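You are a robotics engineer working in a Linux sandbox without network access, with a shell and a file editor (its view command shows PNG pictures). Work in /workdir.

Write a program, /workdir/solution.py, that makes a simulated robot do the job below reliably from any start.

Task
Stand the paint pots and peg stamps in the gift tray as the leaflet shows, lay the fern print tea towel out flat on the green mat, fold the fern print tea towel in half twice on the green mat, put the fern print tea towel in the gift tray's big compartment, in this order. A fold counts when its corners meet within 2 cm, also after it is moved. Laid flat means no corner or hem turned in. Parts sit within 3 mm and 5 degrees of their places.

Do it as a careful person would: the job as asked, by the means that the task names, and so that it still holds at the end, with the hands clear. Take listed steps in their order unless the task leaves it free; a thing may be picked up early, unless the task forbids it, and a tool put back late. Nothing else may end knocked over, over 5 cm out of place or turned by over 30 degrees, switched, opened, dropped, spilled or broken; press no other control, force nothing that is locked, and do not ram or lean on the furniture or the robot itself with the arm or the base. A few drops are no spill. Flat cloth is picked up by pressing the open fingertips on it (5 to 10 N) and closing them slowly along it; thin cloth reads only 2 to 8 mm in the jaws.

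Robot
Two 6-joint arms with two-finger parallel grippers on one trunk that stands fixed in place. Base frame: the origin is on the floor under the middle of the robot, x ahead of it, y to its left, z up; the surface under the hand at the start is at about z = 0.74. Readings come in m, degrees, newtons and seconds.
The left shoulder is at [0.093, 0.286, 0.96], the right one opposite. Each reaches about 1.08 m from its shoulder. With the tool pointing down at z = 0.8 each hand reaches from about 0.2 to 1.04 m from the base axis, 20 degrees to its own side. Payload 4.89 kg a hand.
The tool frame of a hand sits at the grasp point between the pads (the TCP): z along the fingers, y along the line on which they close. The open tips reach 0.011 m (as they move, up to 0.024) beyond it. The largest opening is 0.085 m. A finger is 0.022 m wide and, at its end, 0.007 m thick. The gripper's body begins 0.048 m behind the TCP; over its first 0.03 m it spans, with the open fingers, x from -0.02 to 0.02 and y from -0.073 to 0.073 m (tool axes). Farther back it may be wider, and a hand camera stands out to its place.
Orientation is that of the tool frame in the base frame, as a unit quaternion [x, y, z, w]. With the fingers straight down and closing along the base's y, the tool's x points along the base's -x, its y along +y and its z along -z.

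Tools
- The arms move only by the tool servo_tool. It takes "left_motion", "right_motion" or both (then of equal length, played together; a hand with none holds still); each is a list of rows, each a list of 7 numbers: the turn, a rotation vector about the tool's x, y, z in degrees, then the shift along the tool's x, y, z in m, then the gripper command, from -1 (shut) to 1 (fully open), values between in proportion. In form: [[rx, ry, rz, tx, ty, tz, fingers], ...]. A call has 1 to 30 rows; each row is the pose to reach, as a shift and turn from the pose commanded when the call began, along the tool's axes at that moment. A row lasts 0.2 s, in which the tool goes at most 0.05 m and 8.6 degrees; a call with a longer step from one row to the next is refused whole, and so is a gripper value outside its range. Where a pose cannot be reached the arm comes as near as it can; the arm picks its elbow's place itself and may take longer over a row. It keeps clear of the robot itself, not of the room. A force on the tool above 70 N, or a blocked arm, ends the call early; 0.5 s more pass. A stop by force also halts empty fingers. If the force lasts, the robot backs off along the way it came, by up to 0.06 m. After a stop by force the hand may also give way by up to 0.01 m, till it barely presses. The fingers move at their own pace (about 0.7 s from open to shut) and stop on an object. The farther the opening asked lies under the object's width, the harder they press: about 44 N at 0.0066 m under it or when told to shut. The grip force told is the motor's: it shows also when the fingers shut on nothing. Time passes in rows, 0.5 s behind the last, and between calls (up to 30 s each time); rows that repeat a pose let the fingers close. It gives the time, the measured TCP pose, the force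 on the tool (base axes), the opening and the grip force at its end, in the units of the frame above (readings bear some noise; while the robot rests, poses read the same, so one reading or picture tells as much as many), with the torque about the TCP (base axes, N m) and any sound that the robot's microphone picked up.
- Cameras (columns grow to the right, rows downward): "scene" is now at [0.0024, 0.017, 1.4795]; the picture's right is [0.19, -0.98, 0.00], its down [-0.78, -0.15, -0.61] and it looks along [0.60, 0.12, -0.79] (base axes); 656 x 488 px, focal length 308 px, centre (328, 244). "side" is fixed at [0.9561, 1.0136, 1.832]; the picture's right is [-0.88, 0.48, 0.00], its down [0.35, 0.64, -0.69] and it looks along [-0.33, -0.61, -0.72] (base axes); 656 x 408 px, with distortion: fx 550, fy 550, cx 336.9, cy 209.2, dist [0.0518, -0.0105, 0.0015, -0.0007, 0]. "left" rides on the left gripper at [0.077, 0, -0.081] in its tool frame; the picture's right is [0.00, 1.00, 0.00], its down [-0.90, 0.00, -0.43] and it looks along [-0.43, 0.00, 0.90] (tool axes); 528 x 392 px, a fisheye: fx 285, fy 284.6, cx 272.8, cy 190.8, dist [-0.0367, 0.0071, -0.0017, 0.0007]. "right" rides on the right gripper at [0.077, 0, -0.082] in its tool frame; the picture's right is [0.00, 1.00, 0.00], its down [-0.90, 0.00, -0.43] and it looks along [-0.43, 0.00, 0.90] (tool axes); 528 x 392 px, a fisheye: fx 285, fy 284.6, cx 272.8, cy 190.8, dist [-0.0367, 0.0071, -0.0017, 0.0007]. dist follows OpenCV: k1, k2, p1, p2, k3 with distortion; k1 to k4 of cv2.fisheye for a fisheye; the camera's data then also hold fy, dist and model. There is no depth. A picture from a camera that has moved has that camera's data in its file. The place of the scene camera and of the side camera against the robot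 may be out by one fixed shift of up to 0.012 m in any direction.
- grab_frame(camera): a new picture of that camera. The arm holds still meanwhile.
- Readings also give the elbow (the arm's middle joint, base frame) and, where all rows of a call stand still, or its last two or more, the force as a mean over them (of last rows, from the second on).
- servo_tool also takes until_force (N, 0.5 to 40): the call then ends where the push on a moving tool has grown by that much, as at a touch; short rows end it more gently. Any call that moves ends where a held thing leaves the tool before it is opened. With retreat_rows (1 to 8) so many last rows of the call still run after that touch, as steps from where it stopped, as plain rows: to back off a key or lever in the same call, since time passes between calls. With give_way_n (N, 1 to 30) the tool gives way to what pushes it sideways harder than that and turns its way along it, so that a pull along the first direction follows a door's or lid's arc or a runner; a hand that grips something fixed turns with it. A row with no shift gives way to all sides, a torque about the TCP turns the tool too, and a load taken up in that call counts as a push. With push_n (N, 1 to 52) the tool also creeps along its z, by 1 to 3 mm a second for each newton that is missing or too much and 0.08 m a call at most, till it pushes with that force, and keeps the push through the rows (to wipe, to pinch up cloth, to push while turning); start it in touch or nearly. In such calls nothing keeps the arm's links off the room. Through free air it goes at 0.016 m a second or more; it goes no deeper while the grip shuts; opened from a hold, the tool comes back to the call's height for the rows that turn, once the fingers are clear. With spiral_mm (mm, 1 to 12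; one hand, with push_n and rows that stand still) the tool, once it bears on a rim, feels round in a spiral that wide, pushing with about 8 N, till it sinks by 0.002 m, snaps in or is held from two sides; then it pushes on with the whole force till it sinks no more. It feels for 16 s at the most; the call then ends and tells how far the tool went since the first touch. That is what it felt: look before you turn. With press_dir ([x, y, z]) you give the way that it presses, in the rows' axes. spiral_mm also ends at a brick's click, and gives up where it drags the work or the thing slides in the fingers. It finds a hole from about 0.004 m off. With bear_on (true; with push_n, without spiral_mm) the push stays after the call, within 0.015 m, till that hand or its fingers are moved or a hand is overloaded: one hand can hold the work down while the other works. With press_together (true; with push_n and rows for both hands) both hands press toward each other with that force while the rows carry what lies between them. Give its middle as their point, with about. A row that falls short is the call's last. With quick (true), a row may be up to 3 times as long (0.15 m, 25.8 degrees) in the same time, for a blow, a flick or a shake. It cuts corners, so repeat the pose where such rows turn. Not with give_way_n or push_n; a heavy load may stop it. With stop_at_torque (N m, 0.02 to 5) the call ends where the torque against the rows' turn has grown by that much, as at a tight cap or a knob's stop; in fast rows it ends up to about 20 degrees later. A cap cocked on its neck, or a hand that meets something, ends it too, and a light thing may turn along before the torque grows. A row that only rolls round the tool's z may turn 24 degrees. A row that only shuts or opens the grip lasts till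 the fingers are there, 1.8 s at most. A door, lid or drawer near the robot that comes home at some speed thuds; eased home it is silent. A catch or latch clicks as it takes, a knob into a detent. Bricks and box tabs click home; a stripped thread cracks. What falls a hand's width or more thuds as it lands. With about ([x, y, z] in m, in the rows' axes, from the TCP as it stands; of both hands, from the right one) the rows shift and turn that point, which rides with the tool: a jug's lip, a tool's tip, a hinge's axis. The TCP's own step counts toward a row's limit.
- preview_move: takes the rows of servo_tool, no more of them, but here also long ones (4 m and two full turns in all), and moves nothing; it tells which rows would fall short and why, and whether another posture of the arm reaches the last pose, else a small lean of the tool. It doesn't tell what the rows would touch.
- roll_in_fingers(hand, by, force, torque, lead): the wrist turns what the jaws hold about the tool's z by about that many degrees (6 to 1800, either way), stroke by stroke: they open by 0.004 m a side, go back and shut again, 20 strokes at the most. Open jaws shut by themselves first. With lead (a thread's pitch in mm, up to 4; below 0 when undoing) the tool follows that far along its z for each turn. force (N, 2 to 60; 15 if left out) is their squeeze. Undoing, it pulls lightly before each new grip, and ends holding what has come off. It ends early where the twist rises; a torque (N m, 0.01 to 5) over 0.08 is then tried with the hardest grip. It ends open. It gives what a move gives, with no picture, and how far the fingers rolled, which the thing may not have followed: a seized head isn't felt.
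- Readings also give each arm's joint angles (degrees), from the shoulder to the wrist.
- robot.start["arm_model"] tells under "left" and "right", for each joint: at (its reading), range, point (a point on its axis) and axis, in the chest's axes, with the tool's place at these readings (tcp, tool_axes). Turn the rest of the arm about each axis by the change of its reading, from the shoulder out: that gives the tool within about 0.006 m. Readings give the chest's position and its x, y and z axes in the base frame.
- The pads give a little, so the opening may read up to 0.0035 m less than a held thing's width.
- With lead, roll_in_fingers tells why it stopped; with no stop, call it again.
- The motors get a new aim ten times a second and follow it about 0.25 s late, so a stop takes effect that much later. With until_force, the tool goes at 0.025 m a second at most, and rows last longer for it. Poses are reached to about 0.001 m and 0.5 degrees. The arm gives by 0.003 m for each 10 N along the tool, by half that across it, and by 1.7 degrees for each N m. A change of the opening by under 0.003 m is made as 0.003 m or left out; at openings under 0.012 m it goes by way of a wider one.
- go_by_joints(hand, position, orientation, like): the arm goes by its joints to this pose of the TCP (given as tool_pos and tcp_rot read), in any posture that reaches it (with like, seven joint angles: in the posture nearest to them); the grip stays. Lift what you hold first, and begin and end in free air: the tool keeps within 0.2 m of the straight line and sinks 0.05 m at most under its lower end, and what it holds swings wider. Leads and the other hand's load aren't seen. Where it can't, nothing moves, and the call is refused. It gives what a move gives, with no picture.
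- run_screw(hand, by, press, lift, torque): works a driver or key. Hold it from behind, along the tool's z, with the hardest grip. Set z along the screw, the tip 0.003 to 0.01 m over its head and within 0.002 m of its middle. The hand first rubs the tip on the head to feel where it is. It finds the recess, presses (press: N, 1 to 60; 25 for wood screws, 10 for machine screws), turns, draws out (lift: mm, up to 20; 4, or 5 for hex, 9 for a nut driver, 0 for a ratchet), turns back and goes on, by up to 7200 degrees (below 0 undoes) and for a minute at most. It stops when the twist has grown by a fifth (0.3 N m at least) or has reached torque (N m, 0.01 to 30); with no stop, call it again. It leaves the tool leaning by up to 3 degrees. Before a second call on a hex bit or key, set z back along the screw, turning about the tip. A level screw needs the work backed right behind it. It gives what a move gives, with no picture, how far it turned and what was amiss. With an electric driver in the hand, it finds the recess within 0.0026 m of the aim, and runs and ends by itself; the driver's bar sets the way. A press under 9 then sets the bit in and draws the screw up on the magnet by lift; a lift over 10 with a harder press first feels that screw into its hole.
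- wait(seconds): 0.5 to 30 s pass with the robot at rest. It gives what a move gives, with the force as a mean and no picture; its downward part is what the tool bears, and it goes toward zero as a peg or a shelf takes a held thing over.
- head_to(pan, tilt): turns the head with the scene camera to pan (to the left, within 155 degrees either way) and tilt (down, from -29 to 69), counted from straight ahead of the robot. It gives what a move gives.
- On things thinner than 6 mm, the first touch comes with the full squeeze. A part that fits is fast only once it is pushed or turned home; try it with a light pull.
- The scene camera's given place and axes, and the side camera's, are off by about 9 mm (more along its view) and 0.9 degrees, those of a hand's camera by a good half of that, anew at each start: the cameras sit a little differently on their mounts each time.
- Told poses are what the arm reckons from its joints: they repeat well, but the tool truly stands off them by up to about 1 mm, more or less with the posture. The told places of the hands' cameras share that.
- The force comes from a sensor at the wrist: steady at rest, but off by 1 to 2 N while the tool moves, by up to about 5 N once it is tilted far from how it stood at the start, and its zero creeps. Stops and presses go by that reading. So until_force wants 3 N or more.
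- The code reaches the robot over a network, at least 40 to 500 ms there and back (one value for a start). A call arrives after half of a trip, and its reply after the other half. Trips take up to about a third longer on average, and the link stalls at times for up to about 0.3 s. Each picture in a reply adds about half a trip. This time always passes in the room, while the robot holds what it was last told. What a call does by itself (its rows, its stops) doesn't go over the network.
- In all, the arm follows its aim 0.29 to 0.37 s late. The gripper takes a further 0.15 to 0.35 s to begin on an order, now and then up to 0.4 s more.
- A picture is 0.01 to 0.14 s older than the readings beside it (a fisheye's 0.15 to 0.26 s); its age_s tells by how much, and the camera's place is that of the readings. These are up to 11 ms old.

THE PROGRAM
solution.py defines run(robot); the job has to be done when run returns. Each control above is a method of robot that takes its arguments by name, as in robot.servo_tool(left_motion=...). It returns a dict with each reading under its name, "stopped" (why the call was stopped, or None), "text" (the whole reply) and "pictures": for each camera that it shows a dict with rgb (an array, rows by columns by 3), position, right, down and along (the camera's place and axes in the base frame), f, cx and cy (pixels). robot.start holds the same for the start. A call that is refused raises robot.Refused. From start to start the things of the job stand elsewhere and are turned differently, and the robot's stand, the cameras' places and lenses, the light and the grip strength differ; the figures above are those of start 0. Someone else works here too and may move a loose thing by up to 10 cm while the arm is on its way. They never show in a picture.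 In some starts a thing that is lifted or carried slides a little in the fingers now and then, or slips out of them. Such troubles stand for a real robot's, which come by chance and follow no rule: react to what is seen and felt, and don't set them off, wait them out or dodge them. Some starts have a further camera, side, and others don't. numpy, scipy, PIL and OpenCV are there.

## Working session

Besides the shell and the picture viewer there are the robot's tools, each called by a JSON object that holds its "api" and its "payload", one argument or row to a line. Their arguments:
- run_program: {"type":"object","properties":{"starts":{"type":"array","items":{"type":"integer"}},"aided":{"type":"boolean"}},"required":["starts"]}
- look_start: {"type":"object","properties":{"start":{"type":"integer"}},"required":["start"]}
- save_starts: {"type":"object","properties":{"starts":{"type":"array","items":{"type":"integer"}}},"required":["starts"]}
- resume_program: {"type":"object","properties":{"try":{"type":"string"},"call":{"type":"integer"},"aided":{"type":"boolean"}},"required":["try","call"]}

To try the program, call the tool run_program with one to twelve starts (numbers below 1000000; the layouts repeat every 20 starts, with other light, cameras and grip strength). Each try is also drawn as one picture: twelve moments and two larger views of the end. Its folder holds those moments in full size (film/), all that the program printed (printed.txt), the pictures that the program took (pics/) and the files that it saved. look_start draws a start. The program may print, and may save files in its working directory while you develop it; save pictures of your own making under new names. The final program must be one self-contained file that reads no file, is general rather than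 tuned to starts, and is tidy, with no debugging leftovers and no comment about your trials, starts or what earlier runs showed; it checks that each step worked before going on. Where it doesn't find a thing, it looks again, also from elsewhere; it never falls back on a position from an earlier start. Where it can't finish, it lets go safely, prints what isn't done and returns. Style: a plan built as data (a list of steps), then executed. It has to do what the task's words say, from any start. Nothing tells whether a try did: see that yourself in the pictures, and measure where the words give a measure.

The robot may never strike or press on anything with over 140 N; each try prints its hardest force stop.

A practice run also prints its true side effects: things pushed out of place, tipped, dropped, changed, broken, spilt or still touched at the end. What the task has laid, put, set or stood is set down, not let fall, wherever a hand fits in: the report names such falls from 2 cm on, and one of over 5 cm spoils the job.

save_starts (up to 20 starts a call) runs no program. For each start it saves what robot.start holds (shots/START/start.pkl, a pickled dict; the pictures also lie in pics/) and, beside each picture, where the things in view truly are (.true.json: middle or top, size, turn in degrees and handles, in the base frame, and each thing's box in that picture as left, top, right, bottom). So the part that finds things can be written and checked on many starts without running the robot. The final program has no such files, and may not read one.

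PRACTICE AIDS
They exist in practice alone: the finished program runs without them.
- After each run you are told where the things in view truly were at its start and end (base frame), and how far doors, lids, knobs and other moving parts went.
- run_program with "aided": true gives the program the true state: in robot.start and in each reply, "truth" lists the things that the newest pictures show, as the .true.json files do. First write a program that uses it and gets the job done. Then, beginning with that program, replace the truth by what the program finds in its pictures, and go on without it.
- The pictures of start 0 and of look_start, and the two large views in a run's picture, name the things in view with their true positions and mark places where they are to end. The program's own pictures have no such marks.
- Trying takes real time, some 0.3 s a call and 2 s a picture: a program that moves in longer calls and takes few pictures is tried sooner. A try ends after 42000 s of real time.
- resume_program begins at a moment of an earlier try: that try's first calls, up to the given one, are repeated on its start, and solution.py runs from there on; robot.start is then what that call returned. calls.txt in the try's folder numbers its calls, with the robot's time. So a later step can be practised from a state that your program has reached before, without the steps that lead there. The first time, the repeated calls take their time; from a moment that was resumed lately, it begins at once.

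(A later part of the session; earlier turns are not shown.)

```bash
cd /workdir && cat exp/r16.py exp/e2.py; cat build.sh; cat src/i_towel.py; nproc
```

```text
def legs(rig, what, hands, cam=None):
    snap(rig, cam or hands[0]); C = np.array(TRUTH['fern print tea towel']['own_corners']); txt = ''
    tips = {h: rig.pose(h)[0] + tip_reach(rig.width(h)) * rig.pose(h)[1][:, 2] for h in hands}
    bar = unit(tips['left'] - tips['right']) if len(hands) > 1 else rig.pose(hands[0])[1][:, 0]
    d = (C - np.mean(list(tips.values()), 0)) * 1000; out = d @ bar; leg = np.linalg.norm(d - np.outer(out, bar), axis=1)
    log(f"s{_state['s']:02d}", what, [round(rig.width(h) * 1000, 1) for h in hands], ' '.join(f"{'abcd'[k]}{leg[k]:.0f}/{out[k]:.0f}" for k in range(4)))
def true_tray(rig):
    snap(rig, 'scene'); t = TRUTH['gift tray']; return Tray(t['centre'][:2], t['yaw'])
def in_tray(tray):
    C = np.array(TRUTH['fern print tea towel']['own_corners']); m = np.array(TRUTH['fern print tea towel']['centre'])
    return f"mid {(tray.local(m) - COMPARTMENT) * 1000} z {np.round(C[:, 2] * 1000 - 745).astype(int).tolist()} top {TRUTH['fern print tea towel']['top_z']}"
def watch(rig):
    cams = ['scene'] + (['side'] if 'side' in rig.robot.start.get('pictures', {}) else [])
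    try: rig.robot.grab_frame(camera='side'); cams = ['side']
    except Exception: cams = ['scene']
    return cams
def folds(bench, cloth, first, last=3, cams=None):
    f = Folder(cloth); bench.tray = true_tray(bench.rig); cloth.look(); log('START', fold_truth(), corner_text())
    spy_swings(*(cams or watch(bench.rig)))
    _clasp = Cloth.clasp
    def clasp(self, *a):
        try: _clasp(self, *a)
        finally:
            for h in HANDS: self.rig.picture(h)
            log('CLASP', [self.rig.width(h) for h in HANDS], [nearest_corner(self.rig, h) for h in HANDS], corner_text())
    Cloth.clasp = clasp
    for step in (f.first, f.second, f.stow)[first:last]:
        try: step()
        except Trouble as e:
            print(e); log('TROUBLE', e)
            if cloth.held: return
        o = cloth.outline; log('FOLD', fold_truth(), o.sides() * 1000, o.gaps() * 1000, corner_text()); print(fold_truth())
trace(Spreader, 'hang', 'lay_by_diagonal', 'lay_by_hem', 'lay_flat')
_state['cap'] = 900
def corner_state(o):
    t = TRUTH['fern print tea towel']; C = np.array(t['own_corners']); F = o.frame(); mid = F.mean(0); txt = ''
    for k, c in zip('abcd', C):
        f = F[np.linalg.norm(F - c[:2], axis=1).argmin()]
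        txt += f" {k}[{'F' if f[0] > mid[0] else 'N'}{'L' if f[1] > mid[1] else 'R'}] in{(c[:2] - f) @ unit(mid - f) * 1000:.0f} z{c[2] * 1000 - 740:.0f}"
    return txt + f" sides {np.round(np.linalg.norm(C - np.roll(C, -1, 0), axis=1) * 1000).astype(int).tolist()} open {t['lies_open']} mid {np.round(mid * 1000)} | {o.sides() * 1000} {o.gaps() * 1000}"
_look = Cloth.look
def _spy_look(self, *a):
    o = _look(self, *a)
    if o.area > 0.9 * LONG * SHORT and TRUTH: log('   STATE', corner_state(o))
    return o
Cloth.look = _spy_look
trace(Cloth, 'iron')
def run_(robot):
    bench = Bench(robot); cloth = Cloth(bench); sp = Spreader(cloth); bench.get_bearings()
    sp.spread(); print('flat', _state['t'], sp.lays)
    folds(bench, cloth, 0, cams=['scene'])
    log('END', in_tray(bench.tray), fold_truth())
run = guarded(lambda robot: run_(Spy(robot)))
#!/bin/bash
# usage: build.sh exp/file.py  (dev build)
cd /workdir; cat src/[a-x]_*.py src/z_dev.py src/z_dev2.py $1 > solution.py; python -m py_compile solution.py && python dev/names.py solution.py && wc -l solution.py
# ---------------------------------------------------------------- seeing the towel

LONG, SHORT = 0.434, 0.295  # the towel's sides
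PACE = 0.002  # spacing of an outline's points


def is_white(colour):
    red, green, blue = np.moveaxis(colour, -1, 0)
    return (red > 0.88 * green) & (red < 1.14 * green) & (blue > 0.82 * green) & (blue < 1.08 * green)


def towel_at_tray(picture, tray, mat):
    """The points of the largest white patch in or beside the tray, and how deep each lies inside its edge."""
    chart = Chart(tray.point(COMPARTMENT), 0.3, 0.002)
    colour = chart.view(picture, smooth(picture), TRAY_FLOOR + 0.004)
    in_tray = (np.abs(tray.local(chart.points)) < tray.half + 0.01).all(-1)
    ahead = mat.local(chart.points)[..., 0]
    white = is_white(colour) & (colour[..., 1] > np.percentile(colour[in_tray, 1], 30)) & (in_tray | (np.abs(ahead) < mat.half[0] + 0.02))
    patch = ndimage.binary_fill_holes(closed(largest(opened(white, 2)), 6))
    return chart.points[patch], ndimage.distance_transform_edt(patch)[patch] * chart.cell


def towel_mask(picture, chart, mat):
    """Where a picture shows the towel on a chart of the table top, and where it shows anything at all."""
    colour = chart.view(picture, smooth(picture, 0.6), TABLE)
    seen = chart.view(picture, picture.clear.astype(np.float32), TABLE) > 0.99
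    red, green, blue = np.moveaxis(colour, -1, 0)
    on_mat = (np.abs(mat.local(chart.points)) < mat.half - 0.003).all(-1)
    bare = is_mat(colour) & (blue < 0.885 * green)
    level = np.median(green[bare & on_mat & seen]) if (bare & on_mat & seen).any() else 80.0
    white = is_white(colour) & (green > 0.95 * level)
    teal = (red < 0.9 * green) & (blue > 0.885 * green) & (green > 0.8 * level)
    brown = (red > 1.1 * green) & (red < 1.8 * green) & (blue + 0.36 * red > 1.21 * green) & (blue < 0.9 * green) & (green > 0.6 * level)
    cloth = np.where(on_mat, ~bare & (colour.max(-1) > 0.4 * level), white | teal | brown) & seen
    labels, count = ndimage.label(opened(closed(opened(cloth, 1), 1), 2))
    pieces = 1 + np.flatnonzero(ndimage.sum(white & on_mat, labels, 1 + np.arange(count)) * chart.cell ** 2 > 0.001)
    return ndimage.binary_fill_holes(np.isin(labels, pieces)), seen


def resample(ring):
    """A closed line with its points evenly spaced."""
    ring = np.r_[ring, ring[:1]]
    steps = np.r_[0, np.cumsum(np.linalg.norm(np.diff(ring[:, :2], axis=0), axis=1))]
    marks = np.linspace(0, steps[-1], int(steps[-1] / PACE), endpoint=False)
    return np.stack([np.interp(marks, steps, column) for column in ring.T], -1)


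def fit_line(points):
    """Middle, direction (from the first point to the last) and scatter of the line through points."""
    middle = points.mean(0)
    way = np.linalg.svd(points - middle, full_matrices=False)[2][0]
    way = way * np.sign(way @ (points[-1] - points[0]) + 1e-12)
    return middle, way, float(np.std((points - middle) @ left_of(way)))


def crossing(line, other):
    """Where two lines, each given by a point and a direction, meet."""
    return line[0] + line[1] * ((other[0] - line[0]) @ left_of(other[1])) / (line[1] @ left_of(other[1]))


def signed_depth(mask):
    """How many cells each cell lies inside a mask's edge; below zero outside."""
    depth = ndimage.distance_transform_edt(mask) - ndimage.distance_transform_edt(~mask)
    return depth - 0.5 * np.sign(depth)


class Corner:
    """A bend of the outline: its tip, the ways along both edges, and how unlike a bare corner of the towel it is."""

    def __init__(self, outline, index):
        arcs = [outline.arc(index + way * 4, index + way * 20) for way in (1, -1)]
        (first, ahead, scatter), (second, behind, other_scatter) = (fit_line(arc[:, :2]) for arc in arcs)
        self.angle = (heading(behind) - heading(ahead)) % 360
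        self.inward = direction(heading(ahead) + self.angle / 2)
        self.tip = outline.points[index]
        if 25 < self.angle < 155:
            self.tip = crossing((first, ahead), (second, behind))
        self.height = max(float(np.mean(arc[:, 2])) for arc in arcs)
        self.flaw = (abs(self.angle - 90) / 15 + max(self.height - 0.003, 0) / 0.008 + max(scatter, other_scatter) / 0.002
                     + max(distance(self.tip, outline.points[index]) - 0.004, 0) / 0.005)


class Outline:
    """The towel's outline from above, anticlockwise, with the height of the edge from its shift between views."""

    def __init__(self, pictures, mat, nearer=0.0):
        chart = self.chart = Chart(mat.point([-nearer / 2, 0.0]), mat.half + [0.028 + nearer / 2, 0.07], 0.0012)
        masks, seen = (np.array(layers) for layers in zip(*(towel_mask(p, chart, mat) for p in pictures)))
        self.mask = ndimage.binary_fill_holes(largest(2 * masks.sum(0) >= np.maximum(seen.sum(0), 1)))
        if self.mask.sum() * chart.cell ** 2 < 0.004:
            raise Trouble("the towel isn't to be seen")
        ring = max(cv2.findContours(self.mask.astype(np.uint8), cv2.RETR_EXTERNAL, cv2.CHAIN_APPROX_NONE)[0], key=len)[::-1, 0]
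        ring = resample(ndimage.gaussian_filter1d(chart.point(ring), 1.5, axis=0, mode="wrap"))
        tangents = np.roll(ring, -2, 0) - np.roll(ring, 2, 0)
        normals = tangents[:, ::-1] * [1, -1] / np.maximum(np.linalg.norm(tangents, axis=1, keepdims=True), 1e-9)
        cells = chart.index(ring)[:, ::-1].T
        shifts, slopes, weights = [], [], []
        for picture, mask, clear in zip(pictures, masks, seen):
            shifts.append(ndimage.map_coordinates(signed_depth(mask), cells, order=1, mode="nearest") * chart.cell)
            slopes.append(((ring - picture.place[:2]) * normals).sum(1) / (picture.place[2] - TABLE))
            margin = chart.lookup(ndimage.distance_transform_edt(clear), ring) * chart.cell
            weights.append(margin > np.abs(shifts[-1]) + 0.004)
        shifts, slopes, weights = np.array(shifts), np.array(slopes), np.array(weights) + 1e-6
        shift, slope = (np.average(values, axis=0, weights=weights) for values in (shifts, slopes))
        moments = [ndimage.gaussian_filter1d((weights * (slopes - slope) * values).sum(0), 2, mode="wrap")
                   for values in (shifts - shift, slopes - slope)]
        heights = np.clip(moments[0] / (moments[1] + 0.003), 0, 0.06)
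        ring = resample(np.c_[ring + normals * (shift - heights * slope)[:, None], heights])
        self.points, self.heights = ring[:, :2], ring[:, 2]
        self.area = cv2.contourArea(self.points.astype(np.float32))
        self.centre = chart.points[self.mask].mean(0)
        self.corners = self.find_corners()

    def arc(self, first, last):
        """The points from one index to another, with their heights."""
        indices = np.arange(first, last, 1 if last > first else -1) % len(self.points)
        return np.c_[self.points[indices], self.heights[indices]]

    def find_corners(self):
        """The convex bends, the most corner-like first."""
        ahead, behind = (np.roll(self.points, way, 0) - self.points for way in (-8, 8))
        bend = ahead[:, 0] * behind[:, 1] - ahead[:, 1] * behind[:, 0]
        angles = np.degrees(np.arctan2(bend, (ahead * behind).sum(1))) % 360
        peaks = np.flatnonzero((angles == ndimage.minimum_filter1d(angles, 13, mode="wrap")) & (angles < 150))
        return sorted((Corner(self, index) for index in peaks), key=lambda corner: corner.flaw)

    def frame(self):
        """The four points, anticlockwise, where the lines along the sides of a roughly rectangular outline meet."""
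        box = cv2.boxPoints(cv2.minAreaRect(self.points.astype(np.float32))).astype(float)
        box = sorted(box, key=lambda point: heading(point - box.mean(0)))
        lines = []
        for first, last in zip(box, np.roll(box, -1, 0)):
            along, inward = ((self.points - first) @ way for way in (unit(last - first), left_of(unit(last - first))))
            side = self.points[(np.abs(along / distance(first, last) - 0.5) < 0.42) & (inward < 0.04)]
            lines.append(fit_line(side if len(side) > 10 else np.array([first, last])))
        return np.array([crossing(lines[k - 1], lines[k]) for k in range(4)])

    def sides(self):
        """The lengths of the frame's sides, the shortest first."""
        frame = self.frame()
        return np.sort(np.linalg.norm(frame - np.roll(frame, 1, 0), axis=1))

    def gaps(self):
        """How far the outline stays from each point of the frame."""
        return np.linalg.norm(self.points - self.frame()[:, None], axis=2).min(1)

    def corner_near(self, point):
        return min(self.corners, key=lambda corner: distance(corner.tip, point))

    def shift(self, picture, spot, mat, moved=0.0, most=0.015):
        """How far the outline around a spot is off in a closer picture, beyond a known move; None if it doesn't fit."""
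        spot = spot + moved
        chart = Chart(spot, 0.2, 0.001)
        mask, seen = towel_mask(picture, chart, mat)
        points = picture.on_plane(picture.project(at(self.points + moved, TABLE + self.heights)), TABLE)
        margin = ndimage.distance_transform_edt(np.pad(seen, 1))[1:-1, 1:-1] * chart.cell
        points = points[chart.lookup(margin, points) > 0.012]
        if len(points) < 20 or not mask.any():
            return None
        weights = np.exp(-np.linalg.norm(points - spot, axis=1) / 0.06)
        depths = signed_depth(mask) * chart.cell

        def gaps(shift):
            return ndimage.map_coordinates(depths, chart.index(points + shift)[:, ::-1].T, order=1, mode="nearest")

        shift = least_squares(lambda s: np.r_[weights * gaps(s), 0.1 * s], np.zeros(2), x_scale=0.01, loss="soft_l1", f_scale=0.001).x
        return shift if np.average(np.abs(gaps(shift)), weights=weights) < 0.008 and np.linalg.norm(shift) < most else None


2
```

```bash
cd /workdir && cat src/c_rig.py src/g_bench.py; cat src/z_dev.py; ls runs | tail -15
```

```text
# ---------------------------------------------------------------- the robot

class Arm:
    """Kinematics of one arm, to tell beforehand which poses it reaches."""

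    def __init__(self, model, chest):
        self.chest = np.array(chest, float)
        self.moving = [i for i, axis in enumerate(model["axis"]) if np.any(axis)]
        self.zero = np.array(model["at"], float)[self.moving]
        self.limits = np.array(model["range"], float)[self.moving]
        self.points = np.array(model["point"], float)[self.moving]
        self.axes = np.array([unit(model["axis"][i]) for i in self.moving])
        self.tcp = np.array(model["tcp"], float)
        self.tool_axes = Rotation.from_matrix(np.array(model["tool_axes"], float).T).as_matrix()

    def forward(self, angles):
        turns = Rotation.from_rotvec(self.axes * (angles - self.zero)[:, None], degrees=True).as_matrix()
        axes, shift, joints, lines = np.eye(3), self.chest, [], []
        for point, axis, step in zip(self.points, self.axes, turns):
            joints.append(axes @ point + shift)
            lines.append(axes @ axis)
            axes = axes @ step
            shift = joints[-1] - axes @ point
        return axes @ self.tcp + shift, axes @ self.tool_axes, np.array(joints), np.array(lines)

    def solve(self, place, axes, seed):
        """Joint angles for a pose in the posture of seed, or None."""
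        angles = np.array(seed, float)
        for _ in range(60):
            tcp, tool_axes, joints, lines = self.forward(angles)
            error = np.r_[place - tcp, 0.3 * Rotation.from_matrix(axes @ tool_axes.T).as_rotvec()]
            if np.linalg.norm(error) < 3e-4:
                return angles
            jacobian = np.r_[np.cross(lines, tcp - joints).T, 0.3 * lines.T]
            step = np.degrees(np.linalg.solve(jacobian.T @ jacobian + 1e-4 * np.eye(6), jacobian.T @ error))
            angles += step * min(1.0, 20 / np.abs(step).max())
        return None

    def room(self, angles):
        """Degrees left before a joint's end, a stretched elbow or a straight wrist."""
        if angles is None:
            return -90.0
        ends = np.minimum(angles - self.limits[:, 0], self.limits[:, 1] - angles).min()
        return float(min(ends, angles[2] - 12, angles[4] - 15, 165 - angles[4]))


class Rig:
    """Moves the hands to poses in the base frame and takes pictures."""

    def __init__(self, robot):
        self.robot = robot
        self.reading = robot.start
        self.arms = {h: Arm(robot.start["arm_model"][h], robot.start["chest position"]) for h in HANDS}
        self.aim = {h: self.pose(h) for h in HANDS}
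        self.opening = {h: WIDE for h in HANDS}
        self.mount = {h: np.zeros(6) for h in HANDS}
        self.balance = {h: np.ones(3) for h in HANDS}

    def pose(self, hand):
        return (np.array(self.reading[hand + "_tool_pos"], float),
                Rotation.from_quat(self.reading[hand + "_tcp_rot"]).as_matrix())

    def width(self, hand):
        return self.reading[hand + "_grip_width"]

    def torque(self, hand, lever):
        """The torque on the tool about a point that lies by lever from the TCP."""
        return np.array(self.reading[hand + "_wrist_torque"]) - np.cross(lever, self.reading[hand + "_wrist_force"])

    def room(self, hand, place, axes):
        arm = self.arms[hand]
        return arm.room(arm.solve(np.asarray(place, float), axes, arm.zero))

    def picture(self, hand):
        picture = Picture(self.robot.grab_frame(camera=hand)["pictures"][hand], self.mount[hand], self.balance[hand])
        picture.hide_gripper(*self.pose(hand), self.width(hand))
        return picture

    def play(self, tracks, **options):
        """Sends each hand through its list of (place, axes, opening); gives why it stopped, or None."""
        length = max(len(track) for track in tracks.values())
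        tracks = {h: track + track[-1:] * (length - len(track)) for h, track in tracks.items()}
        for first in range(0, length, 30):
            motions = {}
            for hand, track in tracks.items():
                origin, frame = self.aim[hand]
                motions[hand + "_motion"] = [
                    np.r_[Rotation.from_matrix(frame.T @ axes).as_rotvec(degrees=True), frame.T @ (place - origin),
                          np.clip(2 * opening / WIDE - 1, -1, 1)].tolist()
                    for place, axes, opening in track[first:first + 30]]
            try:
                self.reading = self.robot.servo_tool(**motions, **options)
            except self.robot.Refused as refusal:
                raise Trouble(f"a move was refused ({refusal})") from refusal
            stopped = self.reading["stopped"]
            for hand, track in tracks.items():
                place, axes, self.opening[hand] = track[first:first + 30][-1]
                if not stopped and "push_n" not in options and distance(self.pose(hand)[0], place) > 0.012:
                    stopped = "fell short"
            for hand, track in tracks.items():
                self.follow(hand, *track[first:first + 30][-1][:2], bool(stopped or "push_n" in options))
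            if stopped:
                return stopped
        return None

    def follow(self, hand, place, axes, cut_short):
        """Keeps the record of the commanded pose, from which rows count, in line with the readings."""
        now, now_axes = self.pose(hand)
        twist = Rotation.from_matrix(axes.T @ now_axes).as_rotvec()
        twist_share = 1.0 if np.linalg.norm(twist) > np.radians(1.2) else 0.0 if cut_short else 0.25
        share = 1.0 if cut_short or distance(now, place) > 0.002 else 0.25
        self.aim[hand] = (place + share * (now - place), axes @ Rotation.from_rotvec(twist_share * twist).as_matrix())

    def track(self, hand, poses, step=0.045, rows=1):
        """Rows along straight legs through (place, axes, opening) poses; None keeps a value."""
        (place, axes), opening, track = self.aim[hand], self.opening[hand], []
        for pose in poses:
            pose = tuple(pose) + (None,) * (3 - len(pose))
            goal = place if pose[0] is None else np.asarray(pose[0], float)
            goal_axes = axes if pose[1] is None else pose[1]
            opening = opening if pose[2] is None else pose[2]
            angle = 10 * Rotation.from_matrix(axes.T @ between(axes, goal_axes, 0.1)).magnitude()
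            count = int(max(rows, np.ceil(distance(goal, place) / step), np.ceil(angle / 0.135)))
            track += [(place + (goal - place) * k / count, between(axes, goal_axes, k / count), opening)
                      for k in range(1, count + 1)]
            place, axes = goal, goal_axes
        return track

    def go(self, hand, *poses, step=0.045, rest=0, **options):
        """Moves one hand through the poses and rests for some rows."""
        track = self.track(hand, poses, step)
        return self.play({hand: track + track[-1:] * rest}, **options)

    def poise(self, hand, place):
        """Moves a hand to a place, and makes up for what the readings show it to be off."""
        for _ in range(3):
            stopped = self.go(hand, (place,), step=0.02, rest=2)
            if stopped or distance(self.pose(hand)[0][:2], place[:2]) < 0.0004:
                return stopped
            self.aim[hand] = self.pose(hand)[0], self.aim[hand][1]
        return None

    def grip(self, hand, opening):
        return self.go(hand, (None, None, opening))

    def rise(self, hand, z, **options):
        place = self.aim[hand][0]
        return self.go(hand, (at(place, z),), **options) if place[2] < z - 0.001 else None

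    def move(self, step=0.045, rest=0, options=None, **goals):
        """Moves the hands together, each to a (place, axes, opening), and rests for some rows."""
        rows = max(len(self.track(h, [goal], step)) for h, goal in goals.items())
        tracks = {h: self.track(h, [goal], step, rows) for h, goal in goals.items()}
        return self.play({h: t + t[-1:] * rest for h, t in tracks.items()}, **(options or {}))


# ---------------------------------------------------------------- getting one's bearings

SIDE = {"left": 1, "right": -1}
OTHER = {"left": "right", "right": "left"}
CRUISE = TABLE + 0.15  # a height of the TCP that clears everything on the table


class Bench:
    """The robot at its table, and what it knows of the things on it."""

    def __init__(self, robot):
        self.rig = Rig(robot)
        self.mat = self.tray = None
        self.loose = {}
        self.packed = []

    def get_bearings(self):
        """Finds the mat, calibrates the hand cameras on its edges and finds the tray."""
        rig, views, mat = self.rig, {h: [] for h in HANDS}, None
        for ahead, aside in ((0.6, 0.33), (0.75, 0.22), (0.5, 0.22)):
            rig.move(rest=1, **{h: ([ahead, SIDE[h] * aside, 1.1], tool(0, -15), WIDE) for h in HANDS})
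            for hand in HANDS:
                views[hand].append(rig.picture(hand))
            mat = sight_mat(views["left"] + views["right"])
            if mat is not None and mat.half.min() > 0.16:
                break
        if mat is None:
            raise Trouble("the green mat isn't to be seen")
        for back, aside, height, yaw, pitch in ((0.06, 0.2, 0.24, 0, -15), (0.1, 0.22, 0.17, 80, -10), (0.1, 0.22, 0.17, -80, -10)):
            rig.move(rest=1, **{h: (at(mat.point([-back, SIDE[h] * aside]), TABLE + height), tool(SIDE[h] * yaw, pitch))
                                for h in HANDS})
            for hand in HANDS:
                views[hand].append(rig.picture(hand))
        for hand in HANDS:
            rig.balance[hand] = white_balance(views[hand], mat)
            for picture in views[hand]:
                picture.balance = rig.balance[hand]
        self.mat, rig.mount, misfit = calibrate(views, mat)
        if misfit > 1.0:
            raise Trouble("the hand cameras don't agree on the mat's edges")
        self.tray = sight_tray(views["left"], self.mat.point([0, 0.4]))

    def parking(self, hand):
        return at(self.mat.point([-0.1, SIDE[hand] * 0.42]), TABLE + 0.24), tool(0, -10)

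    def park(self, hand):
        place = self.rig.aim[hand][0]
        if distance(place, self.parking(hand)[0]) > 0.01 and self.rig.go(hand, (at(place, max(place[2], CRUISE)),), self.parking(hand)):
            self.rig.go(hand, self.parking(hand))

    def stand_back(self):
        for hand in HANDS:
            self.park(hand)

    def make_way(self, hand, spot):
        """Parks the other hand if it is near where this one is going."""
        if SIDE[hand] * (spot[1] - self.rig.aim[OTHER[hand]][0][1]) < 0.4:
            self.park(OTHER[hand])

    def travel(self, hand, place, axes, opening=None):
        """Takes a hand up, across and down to a pose."""
        self.make_way(hand, place)
        start, legs = self.rig.aim[hand][0], []
        if distance(start[:2], place[:2]) > 0.04:
            legs += [(at(start, CRUISE),)] * int(start[2] < CRUISE - 0.002)
            legs += [(at(place, CRUISE), axes, opening)] * int(place[2] < CRUISE - 0.002)
        return self.rig.go(hand, *legs, (place, axes, opening), rest=1)

    def look(self, hand, spot, height=0.26, opening=WIDE):
        """A picture from above a spot on the table, or from as near to it as the hand gets."""
        place, axes = at(np.asarray(spot, float) + [0.05, 0.0], TABLE + height), tool(0, -12)
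        for _ in range(12):
            if self.rig.room(hand, place, axes) > 4:
                break
            place = place + at(0.03 * unit(self.parking(hand)[0][:2] - place[:2]), 0.0)
        self.travel(hand, place, axes, opening)
        return self.rig.picture(hand)

    def let_go(self):
        """Sets down whatever the hands hold, opens them and lifts them clear."""
        rig = self.rig
        for hand in HANDS:
            if rig.width(hand) > rig.opening[hand] + 0.001 and rig.opening[hand] < 0.04:
                rig.go(hand, (at(rig.aim[hand][0], TABLE + 0.03),), step=0.005, until_force=5)
            if rig.opening[hand] < 0.05:
                rig.grip(hand, 0.052)
            rig.rise(hand, CRUISE)


# ======== development hooks
import json as _json, time as _time, pickle as _pickle
np.set_printoptions(precision=1, suppress=True, linewidth=200)
_log = open('log.txt', 'w')
TRUTH = {}
_state = dict(n=0, calls=0, t0=_time.time())
def log(*a):
    print(f"[{_state.get('t', 0):6.1f} c{_state['calls']}]", *a, file=_log, flush=True)
class Spy:
    def __init__(self, robot):
        self._r = robot; self.start = robot.start; self.Refused = robot.Refused; self.note(robot.start)
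    def note(self, rep):
        tr = rep.get('truth') or []
        for t in (tr['things'] if isinstance(tr, dict) else tr): TRUTH[t['name']] = t
        if 't' in rep: _state['t'] = rep['t']
    def __getattr__(self, name):
        f = getattr(self._r, name)
        def call(**k):
            if _state.get('t', 0) > _state.get('cap', 1400): raise RuntimeError('CAPPED')
            rep = f(**k); _state['calls'] += 1; self.note(rep); self.last = rep
            if rep.get('stopped') or 'spiral_mm' in k or 'ound' in rep.get('text', ''):
                hands = [h for h in HANDS if h + '_motion' in k]
                log('   stop:', str(rep.get('stopped')).split('; the commanded')[0].replace('the force on the tool changed by as much as was asked', 'touch')[:300], [l for l in rep['text'].split('\n') if 'ound' in l or 'spiral' in l or 'felt' in l][:2] if not rep.get('stopped') else '',
                    *[(np.round(rep[h + '_tool_pos'], 4).tolist(), rep[h + '_wrist_force'], rep[h + '_grip_width']) for h in hands])
            return rep
        return call
_picture = Rig.picture
def _spy_picture(self, hand):
    p = _picture(self, hand); d = self.robot.last['pictures'][hand]
    _state['n'] += 1; name = f"p{_state['n']:03d}_{hand}"; p.name = name
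    cv2.imwrite(name + '.png', p.rgb[..., ::-1])
    j = {k: (v.tolist() if hasattr(v, 'tolist') else v) for k, v in d.items() if k != 'rgb'}
    j.update(tcp=self.pose(hand)[0].tolist(), tcp_axes=self.pose(hand)[1].tolist(), width=self.width(hand), mount=self.mount[hand].tolist(), balance=self.balance[hand].tolist(), truth=TRUTH)
    _json.dump(j, open(name + '.json', 'w')); log('   pic', name)
    return p
Rig.picture = _spy_picture
def true_of(name):
    for n, t in TRUTH.items():
        if n.split()[0] == name.split()[0] and n.split()[-1] == name.split()[-1]: return t
def show(v):
    if isinstance(v, Part):
        t = true_of(v.name); e = f" err {(v.centre - t['centre']) * 1000} tilt {t['tilt']}" if t else ''
        return f"<{v.name} {'L%d' % heading(v.axis) if v.lying else 'S' if v.axis[2] > 0 else 'UPSIDE'} {np.round(v.centre * 1000)}{e}>"
    if isinstance(v, Picture): return getattr(v, 'name', 'pic')
    if isinstance(v, np.ndarray): return str(v * 1000) if v.ndim == 1 and v.size < 7 else f'arr{v.shape}'
    if isinstance(v, (list, tuple)): return '(' + ', '.join(show(x) for x in v[:8]) + ')'
    if isinstance(v, float): return f'{v:.4g}'
    return str(v)[:100] if isinstance(v, (str, int, bool, np.bool_, type(None), dict)) else type(v).__name__
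def trace(cls, *names):
    for n in names:
        def wrapper(self, *a, _f=getattr(cls, n), _n=n, **k):
            log(_n, show(a))
            try: r = _f(self, *a, **k)
            except Trouble as e: log(_n, 'TROUBLE', e); raise
            if r is not None: log('  ', _n, '->', show(r))
            return r
        setattr(cls, n, wrapper)
066_start54
066_start55
066_start58
066_start60
067_start48
068_start61
068_start62
068_start63
068_start64
068_start66
068_start67
068_start69
068_start70
068_start75
068_start76
```

```bash
cd /workdir && grep -n "FOLD\|TROUBLE\|START\|END" runs/068_start62/log.txt | cut -c1-400; tail -20 runs/068_start62/log.txt | cut -c1-200; cat dev/lib.py; cat src/z_dev2.py
```

```text
124:[ 464.5 c223] START ab 434 cd 429 bc 294 da 297 ac 520 bd 526 a(564,276,6) b(564,-158,8) c(858,-153,1) d(861,276,1)
151:[ 543.7 c270] TROUBLE the corners of the fold don't meet
152:[ 543.7 c270] FOLD ab 433 cd 431 bc 11 da 9 ac 431 bd 433 [135.  208.8 313.9 481.7] [4.2 1.8 5.6 4.1] a(905,97,10) b(472,98,2) c(474,93,-8) d(905,94,2)
155:[ 547.2 c272] TROUBLE the towel isn't where it was
156:[ 547.2 c272] FOLD ab 433 cd 431 bc 11 da 9 ac 431 bd 433 [135.  208.8 313.9 481.7] [4.2 1.8 5.6 4.1] a(905,97,10) b(472,98,2) c(474,93,-8) d(905,94,2)
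159:[ 549.2 c274] TROUBLE the towel isn't where it was
160:[ 549.2 c274] FOLD ab 433 cd 431 bc 11 da 9 ac 431 bd 433 [135.  208.8 313.9 481.7] [4.2 1.8 5.6 4.1] a(905,97,10) b(472,98,2) c(474,93,-8) d(905,94,2)
161:[ 549.2 c274] END mid [-464.3  158.8] z [5, -3, -13, -3] top 0.758 ab 433 cd 431 bc 11 da 9 ac 431 bd 433
[ 519.0 c253] s16 swing tip [917.5  60.9  98.5] [4.0, 3.2] a(930,121,5) b(496,117,4) c(494,111,1) d(929,112,1)
[ 521.8 c255] s17 swing tip [917.4   3.1  35.9] [4.0, 3.2] a(929,114,9) b(495,110,9) c(493,106,1) d(929,109,2)
[ 523.9 c257] s18 swing tip [917.3 -15.1  18. ] [4.0, 3.2] a(930,101,10) b(495,99,9) c(493,95,1) d(930,97,2)
[ 526.5 c259] s19 swing tip [893.3 -19.4  13.2] [4.0, 3.2] a(907,98,10) b(473,98,3) c(474,93,-7) d(907,94,2)
[ 530.6 c262] s20 release tip [861.6 -48.8  67.8] [26.0, 26.0] a(905,97,10) b(472,98,2) c(474,93,-8) d(905,94,2)
[ 538.5 c266]    pic p064_left
[ 541.0 c268]    pic p065_left
[ 543.7 c270]    pic p066_left
[ 543.7 c270] o12 area 0.48 [0.3, 1.0, 1.1, 2.3] [503. 183.] T [[905, 97, 750], [472, 98, 742], [474, 93, 732], [905, 94, 742]] open 0.47 top 0.758 sides [433, 11, 431, 9]
[ 543.7 c270] TROUBLE the corners of the fold don't meet
[ 543.7 c270] FOLD ab 433 cd 431 bc 11 da 9 ac 431 bd 433 [135.  208.8 313.9 481.7] [4.2 1.8 5.6 4.1] a(905,97,10) b(472,98,2) c(474,93,-8) d(905,94,2)
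[ 547.2 c272]    pic p067_left
[ 547.2 c272]    shift None
[ 547.2 c272] TROUBLE the towel isn't where it was
[ 547.2 c272] FOLD ab 433 cd 431 bc 11 da 9 ac 431 bd 433 [135.  208.8 313.9 481.7] [4.2 1.8 5.6 4.1] a(905,97,10) b(472,98,2) c(474,93,-8) d(905,94,2)
[ 549.2 c274]    pic p068_left
[ 549.2 c274]    shift None
[ 549.2 c274] TROUBLE the towel isn't where it was
[ 549.2 c274] FOLD ab 433 cd 431 bc 11 da 9 ac 431 bd 433 [135.  208.8 313.9 481.7] [4.2 1.8 5.6 4.1] a(905,97,10) b(472,98,2) c(474,93,-8) d(905,94,2)
[ 549.2 c274] END mid [-464.3  158.8] z [5, -3, -13, -3] top 0.758 ab 433 cd 431 bc 11 da 9 ac 431 bd 433
import sys, json, glob, pickle, time
sys.path.insert(0,'/workdir/dev')
from PIL import Image
def load_src(names, g):
    for n in names: exec(compile(open(f'/workdir/src/{n}.py').read(), n, 'exec'), g)
import numpy as np
def raw(f):
    c=json.load(open(f.replace('.png','.json'))); c['rgb']=np.array(Image.open(f).convert('RGB')); return c
def getpic(g,f,mount=None,bal=None):
    d=raw(f); p=g['Picture'](d,mount if mount is not None else (np.array(d['mount']) if 'mount' in d else None),bal if bal is not None else (np.array(d['balance']) if 'balance' in d else None))
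    if 'tcp' in d: p.hide_gripper(np.array(d['tcp']),np.array(d['tcp_axes']),d['width'])
    return p
def draw_outline(o, pictures, name, marks=()):
    ims = [o.chart.view(p, p.rgb, TABLE) for p in pictures]
    im = np.ascontiguousarray(ims[0][..., ::-1]).copy()
    clear = o.chart.view(pictures[0], pictures[0].clear.astype(np.float32), TABLE) > 0.99
    for p, i in list(zip(pictures, ims))[1:]:
        c = o.chart.view(p, p.clear.astype(np.float32), TABLE) > 0.99
        im[c & ~clear] = i[..., ::-1][c & ~clear]; clear |= c
    im = np.ascontiguousarray(im.transpose(1, 0, 2)[::-1, ::-1]); H, W = im.shape[:2]
    def px(p):
        c = o.chart.index(p); return int(round(W - 1 - c[1])), int(round(H - 1 - c[0]))
    for p, h in zip(o.points, o.heights):
        cv2.circle(im, px(p), 1, (255, 0, 0) if h < 0.004 else (0, 255, 255) if h < 0.008 else (0, 128, 255) if h < 0.015 else (0, 0, 255), -1)
    for c in o.corners:
        if c.flaw < 5:
            cv2.circle(im, px(c.tip), 3, (255, 0, 255), -1)
            cv2.putText(im, f'{c.flaw:.1f}', px(c.tip - 0.012 * c.inward), 0, 0.5, (255, 255, 255), 1, cv2.LINE_AA)
    t = TRUTH.get('fern print tea towel')
    for k, c in enumerate(t['own_corners'] if t else []):
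        cv2.drawMarker(im, px(np.array(c[:2])), (0, 0, 0), cv2.MARKER_TILTED_CROSS, 9, 1)
        cv2.putText(im, f"{'abcd'[k]}{(c[2] - .74) * 1000:.0f}", px(np.array(c[:2]) + [-0.012, 0]), 0, 0.45, (0, 0, 160), 1, cv2.LINE_AA)
    for m in marks: cv2.drawMarker(im, px(m), (0, 0, 255), cv2.MARKER_CROSS, 12, 2)
    cv2.putText(im, f'area {o.area / LONG / SHORT:.2f}', (W - 110, 14), 0, 0.5, (0, 0, 0), 1, cv2.LINE_AA)
    cv2.imwrite(name, im)
def towel_truth():
    t = TRUTH.get('fern print tea towel')
    if not t: return ''
    C = np.array(t['own_corners'])
    return f"T {np.round(C * 1000).astype(int).tolist()} open {t['lies_open']} top {t['top_z']} sides {np.round(np.linalg.norm(C - np.roll(C, -1, 0), axis=1) * 1000).astype(int).tolist()}"
_outline_init = Outline.__init__
def _spy_outline(self, pictures, mat, *a):
    _outline_init(self, pictures, mat, *a); _state['o'] = _state.get('o', 0) + 1; _state['outline'] = self
    name = f"o{_state['o']:02d}"; draw_outline(self, pictures, name + '.png')
    _json.dump(dict(pics=[p.name for p in pictures], mat=[mat.centre.tolist(), mat.yaw, mat.half.tolist()]), open(name + '.json', 'w'))
    log(name, f'area {self.area / LONG / SHORT:.2f}', [round(c.flaw, 1) for c in self.corners[:4]], np.round(np.array(cv2.minAreaRect(self.points.astype(np.float32))[1]) * 1000), towel_truth())
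Outline.__init__ = _spy_outline
trace(Cloth, 'trail', 'lay_out', 'smooth_out', 'put_down')
_shift = Outline.shift
def _spy_shift(self, *a):
    r = _shift(self, *a); log('   shift', None if r is None else r * 1000); return r
Outline.shift = _spy_shift
def nearest_corner(rig, hand):
    t = TRUTH.get('fern print tea towel')
    if not t: return ''
    p, a = rig.pose(hand); C = (np.array(t['own_corners']) - p) @ a * 1000 - [0, 0, 23.5]; k = np.linalg.norm(C, axis=1).argmin()
    return f"{'abcd'[k]} {C[k].round().astype(int).tolist()}"
_pinch = Cloth.pinch
def _spy_pinch(self, grips):
    name = f"o{_state['o']:02d}.png"; im = cv2.imread(name); o = _state['outline']; H, W = im.shape[:2]
    def px(p):
        c = o.chart.index(p); return int(round(W - 1 - c[1])), int(round(H - 1 - c[0]))
    for hand, grip in grips.items():
        for s in (-1, 1):
            m = grip.start + s * (grip.span / 2 + 0.003) * grip.along
            cv2.line(im, px(m - 0.011 * left_of(grip.along)), px(m + 0.011 * left_of(grip.along)), (0, 160, 0) if hand == 'left' else (160, 0, 160), 3)
    cv2.imwrite(name, im); t = _state['t']
    try: _pinch(self, grips)
    finally:
        if TRUTH: self.rig.picture(sorted(grips)[0])
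        for hand, grip in grips.items(): log('pinch', hand, grip.spot * 1000, 'yaw %.0f' % yaw_of(self.rig.aim[hand][1]), 'tilt %.0f' % np.degrees(np.arccos(min(1, -self.rig.aim[hand][1][2, 2]))), 'w', self.rig.width(hand), 'took %.0f' % (_state['t'] - t), nearest_corner(self.rig, hand))
Cloth.pinch = _spy_pinch
_stretch = Cloth.stretch
def _spy_stretch(self, longest):
    d = distance(self.tips('left'), self.tips('right')); _stretch(self, longest)
    log('stretch %.3f -> %.3f of %.3f' % (d, distance(self.tips('left'), self.tips('right')), longest), [self.rig.width(h) for h in HANDS], [nearest_corner(self.rig, h) for h in HANDS] if TRUTH and snap(self.rig) is None else '')
Cloth.stretch = _spy_stretch
_check = Cloth.check
def _spy_check(self, stopped):
    try: _check(self, stopped)
    except Trouble as e: log('   CHECK', e, {h: (self.rig.width(h), (self.rig.pose(h)[0] * 1000).round().tolist()) for h in self.held}, str(stopped)[:80]); raise
Cloth.check = _spy_check
def guarded(f):
    def run(robot):
        import traceback
        try: f(robot)
        except Exception: log(traceback.format_exc()); print('CRASH', traceback.format_exc().strip().split('\n')[-1])
        print('t', _state.get('t'), 'real', round(_time.time() - _state['t0']))
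    return run
def snap(rig, cam='scene', note=None):
    rgb = rig.robot.grab_frame(camera=cam)['pictures'][cam]['rgb']; _state['s'] = _state.get('s', 0) + 1
    cv2.imwrite(f"s{_state['s']:02d}.png", np.ascontiguousarray(rgb[..., ::-1]))
    if note is not None: log(f"s{_state['s']:02d}", note, towel_truth())
def fold_truth():
    t = TRUTH.get('fern print tea towel')
    if not t: return ''
    C = np.array(t['own_corners']); d = lambda i, j: int(round(distance(C[i], C[j]) * 1000))
    return f"ab {d(0, 1)} cd {d(2, 3)} bc {d(1, 2)} da {d(3, 0)} ac {d(0, 2)} bd {d(1, 3)}"
def corner_text():
    t = TRUTH.get('fern print tea towel')
    if not t: return ''
    C = np.round(np.array(t['own_corners']) * 1000).astype(int) - [0, 0, 740]
    return ' '.join(f"{k}({c[0]},{c[1]},{c[2]})" for k, c in zip('abcd', C))
def spy_swings(*cams):
    _swing, _release = Cloth.swing, Cloth.release
    def note(self, what):
        for cam in cams: snap(self.rig, cam)
        log(f"s{_state['s']:02d}", what, 'tip', (self.tips('left') - TABLE * UP) * 1000, [round(self.rig.width(h) * 1000, 1) for h in HANDS], corner_text())
    def swing(self, *a, **k): _swing(self, *a, **k); note(self, 'swing')
    def release(self, *a, **k): _release(self, *a, **k); note(self, 'release')
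    Cloth.swing, Cloth.release = swing, release
```

View /workdir/runs/068_start62/o12.png

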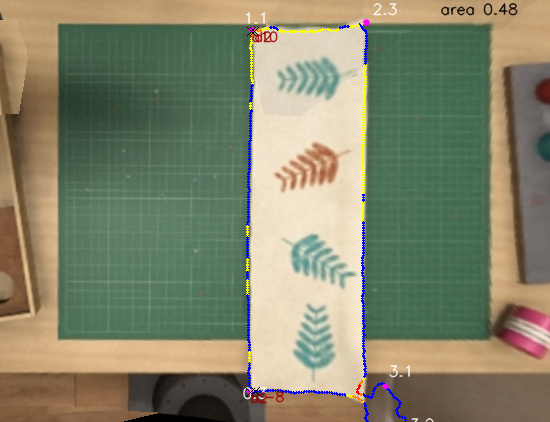

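```bash
cd /workdir && cat src/a_head.py src/b_camera.py | sed -n 1,170p; grep -n "class Chart" -A32 src/d_mat.py src/b_camera.py | head -60; cat runs/068_start62/o12.json
```

```text
"""Packs the gift set: stands the pots and stamps in the tray, then spreads, folds and adds the towel.

Lengths are in metres and angles in degrees, in the robot's base frame.
"""
import collections
import contextlib
import functools

import cv2
import numpy as np
from scipy import ndimage
from scipy.optimize import least_squares
from scipy.sparse import coo_matrix, csgraph
from scipy.spatial.transform import Rotation

HANDS = ("left", "right")
UP = np.array([0.0, 0.0, 1.0])
TABLE = 0.74  # height of the table top
WIDE = 0.085  # the largest opening


class Trouble(Exception):
    """A step didn't work out."""


# ---------------------------------------------------------------- geometry

def turn(axis, degrees):
    return Rotation.from_euler(axis, degrees, degrees=True).as_matrix()


def tool(yaw=0.0, pitch=0.0, roll=0.0):
    """Tool axes: fingers down and camera toward the robot at zero; pitch swings the tips away from the camera."""
    return turn("z", yaw) @ turn("y", -pitch) @ turn("x", roll) @ np.diag([-1.0, 1.0, -1.0])


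def yaw_of(axes):
    return float(np.degrees(np.arctan2(-axes[0, 1], axes[1, 1])))


def leaning(lean):
    """The turn that swings fingers which point down toward a level vector, by as many degrees as it is long."""
    return Rotation.from_rotvec([lean[1], -lean[0], 0.0], degrees=True).as_matrix()


def between(first, last, share):
    """Tool axes part of the way from first to last, turning by way of zero yaw, where the wrist has room."""
    yaws = yaw_of(first), yaw_of(last)
    lean, last_lean = turn("z", -yaws[0]) @ first, turn("z", -yaws[1]) @ last
    change = Rotation.from_matrix(lean.T @ last_lean).as_rotvec()
    return turn("z", yaws[0] + share * (yaws[1] - yaws[0])) @ lean @ Rotation.from_rotvec(share * change).as_matrix()


def unit(v):
    v = np.asarray(v, float)
    return v / max(np.linalg.norm(v), 1e-12)


def heading(v):
    return float(np.degrees(np.arctan2(v[1], v[0])))


def direction(degrees):
    return np.array([np.cos(np.radians(degrees)), np.sin(np.radians(degrees))])


def left_of(v):
    return np.array([-v[1], v[0]])


def wrap(degrees, period=360.0):
    return (degrees + period / 2) % period - period / 2


def at(xy, z):
    xy = np.asarray(xy, float)[..., :2]
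    return np.concatenate([xy, np.broadcast_to(z, xy.shape[:-1])[..., None]], -1)


def distance(a, b):
    return float(np.linalg.norm(np.asarray(a) - np.asarray(b)))


def tip_reach(width):
    """How far the fingertips stand beyond the TCP at an opening."""
    return float(np.interp(width, [0.02, 0.03, 0.04, 0.06, WIDE], [0.0235, 0.023, 0.0218, 0.018, 0.0101]))


# ---------------------------------------------------------------- pictures

class Picture:
    """A picture with its camera model; mount corrects the told place (shift, turn; camera axes)."""

    def __init__(self, data, mount=None, balance=None):
        self.rgb = np.ascontiguousarray(data["rgb"][..., :3], np.uint8)
        self.told = np.array(data["position"], float), np.array([data["right"], data["down"], data["along"]], float).T
        self.focal = np.array([data["f"], data.get("fy", data["f"])], float)
        self.centre = np.array([data["cx"], data["cy"]], float)
        self.fisheye = np.array(data["dist"], float) if data.get("model") == "fisheye" else None
        self.clear = np.ones(self.rgb.shape[:2], bool)
        self.balance = np.ones(3) if balance is None else balance
        self.remount(np.zeros(6) if mount is None else mount)

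    def hide_gripper(self, tcp, axes, width):
        """Marks the pixels that the camera's own gripper covers."""
        gap, tip = width / 2, tip_reach(width)
        blocks = [[(0.02, y, z) for y in (-0.014, 0.014) for z in (-0.048, -0.075)]]
        for side in (-1, 1):
            pad = [(x, side * y, z) for x in (-0.012, 0.012) for y, z in
                   ((gap - 0.001, tip + 0.001), (gap + 0.009, tip + 0.001), (gap - 0.001, tip - 0.04), (gap + 0.017, tip - 0.04))]
            link = [(x, side * y, z) for x in (-0.018, 0.018) for y, z in
                    ((gap + 0.002, tip - 0.04), (gap + 0.028, tip - 0.04), (0.008, -0.075), (0.07, -0.075))]
            blocks += [pad, link]
        hidden = np.zeros(self.clear.shape, np.uint8)
        for block in blocks:
            cv2.fillConvexPoly(hidden, cv2.convexHull(self.project(tcp + np.array(block) @ axes.T).astype(np.int32)), 1)
        rows, columns = np.indices(hidden.shape)
        self.clear = (cv2.dilate(hidden, np.ones((5, 5))) == 0) & (np.hypot(columns - self.centre[0], rows - self.centre[1]) < 295)

    def remount(self, mount):
        place, axes = self.told
        self.place = place + axes @ mount[:3]
        self.axes = axes @ Rotation.from_rotvec(mount[3:]).as_matrix()

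    def bend(self, angle):
        k, square = self.fisheye, angle * angle
        return 1 + square * (k[0] + square * (k[1] + square * (k[2] + square * k[3])))

    def project(self, points):
        local = (np.asarray(points, float) - self.place) @ self.axes
        if self.fisheye is None:
            scale = 1 / np.maximum(local[..., 2], 1e-6)
        else:
            radius = np.maximum(np.hypot(local[..., 0], local[..., 1]), 1e-9)
            angle = np.minimum(np.arctan2(radius, local[..., 2]), 1.5)
            scale = angle * self.bend(angle) / radius
        return local[..., :2] * scale[..., None] * self.focal + self.centre

    def rays(self, pixels):
        flat = (np.asarray(pixels, float) - self.centre) / self.focal
        depth = np.ones(flat.shape[:-1])
        if self.fisheye is not None:
            angle = radius = np.maximum(np.linalg.norm(flat, axis=-1), 1e-9)
            for _ in range(6):
                angle = radius / self.bend(angle)
            flat, depth = flat * (np.sin(angle) / radius)[..., None], np.cos(angle)
        return np.concatenate([flat, depth[..., None]], -1) @ self.axes.T

    def on_plane(self, pixels, z):
        """Where the pixels' rays meet the level plane at height z."""
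        rays = self.rays(pixels)
        return self.place[:2] + rays[..., :2] * ((z - self.place[2]) / np.minimum(rays[..., 2], -1e-3))[..., None]

    def sample(self, image, pixels):
        pixels = np.asarray(pixels, np.float32)
        grid = pixels.reshape(-1, pixels.shape[-2], 2)
        values = cv2.remap(image, grid[..., 0], grid[..., 1], cv2.INTER_LINEAR, borderValue=0)
        return values.reshape(pixels.shape[:-1] + image.shape[2:])


src/d_mat.py:25:class Chart:
src/d_mat.py-26-    """A square grid on the table, on which pictures are seen from above."""
src/d_mat.py-27-
src/d_mat.py-28-    def __init__(self, centre, half, cell):
src/d_mat.py-29-        self.cell = cell
src/d_mat.py-30-        self.origin = np.asarray(centre, float)[:2] - half
src/d_mat.py-31-        columns, rows = np.ceil(2 * np.broadcast_to(half, 2) / cell).astype(int)
src/d_mat.py-32-        self.points = self.point(np.stack(np.meshgrid(np.arange(columns), np.arange(rows)), -1))
src/d_mat.py-33-
src/d_mat.py-34-    def point(self, cells):
src/d_mat.py-35-        return self.origin + np.asarray(cells) * self.cell
src/d_mat.py-36-
src/d_mat.py-37-    def index(self, points):
src/d_mat.py-38-        return (np.asarray(points)[..., :2] - self.origin) / self.cell
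src/d_mat.py-39-
src/d_mat.py-40-    def view(self, picture, image, z):
src/d_mat.py-41-        return picture.sample(image, picture.project(at(self.points, z)))
src/d_mat.py-42-
src/d_mat.py-43-    def lookup(self, image, points):
src/d_mat.py-44-        column, row = np.moveaxis(np.round(self.index(points)).astype(int), -1, 0)
src/d_mat.py-45-        return image[np.clip(row, 0, image.shape[0] - 1), np.clip(column, 0, image.shape[1] - 1)]
src/d_mat.py-46-
src/d_mat.py-47-
src/d_mat.py-48-def disc(radius):
src/d_mat.py-49-    return cv2.getStructuringElement(cv2.MORPH_ELLIPSE, (2 * int(round(radius)) + 1,) * 2)
src/d_mat.py-50-
src/d_mat.py-51-
src/d_mat.py-52-def opened(mask, radius):
src/d_mat.py-53-    return cv2.morphologyEx(mask.astype(np.uint8), cv2.MORPH_OPEN, disc(radius)) > 0
src/d_mat.py-54-
src/d_mat.py-55-
src/d_mat.py-56-def closed(mask, radius):
src/d_mat.py-57-    return cv2.morphologyEx(mask.astype(np.uint8), cv2.MORPH_CLOSE, disc(radius)) > 0
{"pics": ["p064_left", "p065_left", "p066_left"], "mat": [[0.7252828520132333, 0.06956204190932519], -0.015185998065825313, [0.18978357869965864, 0.25987555394551276]]}
```

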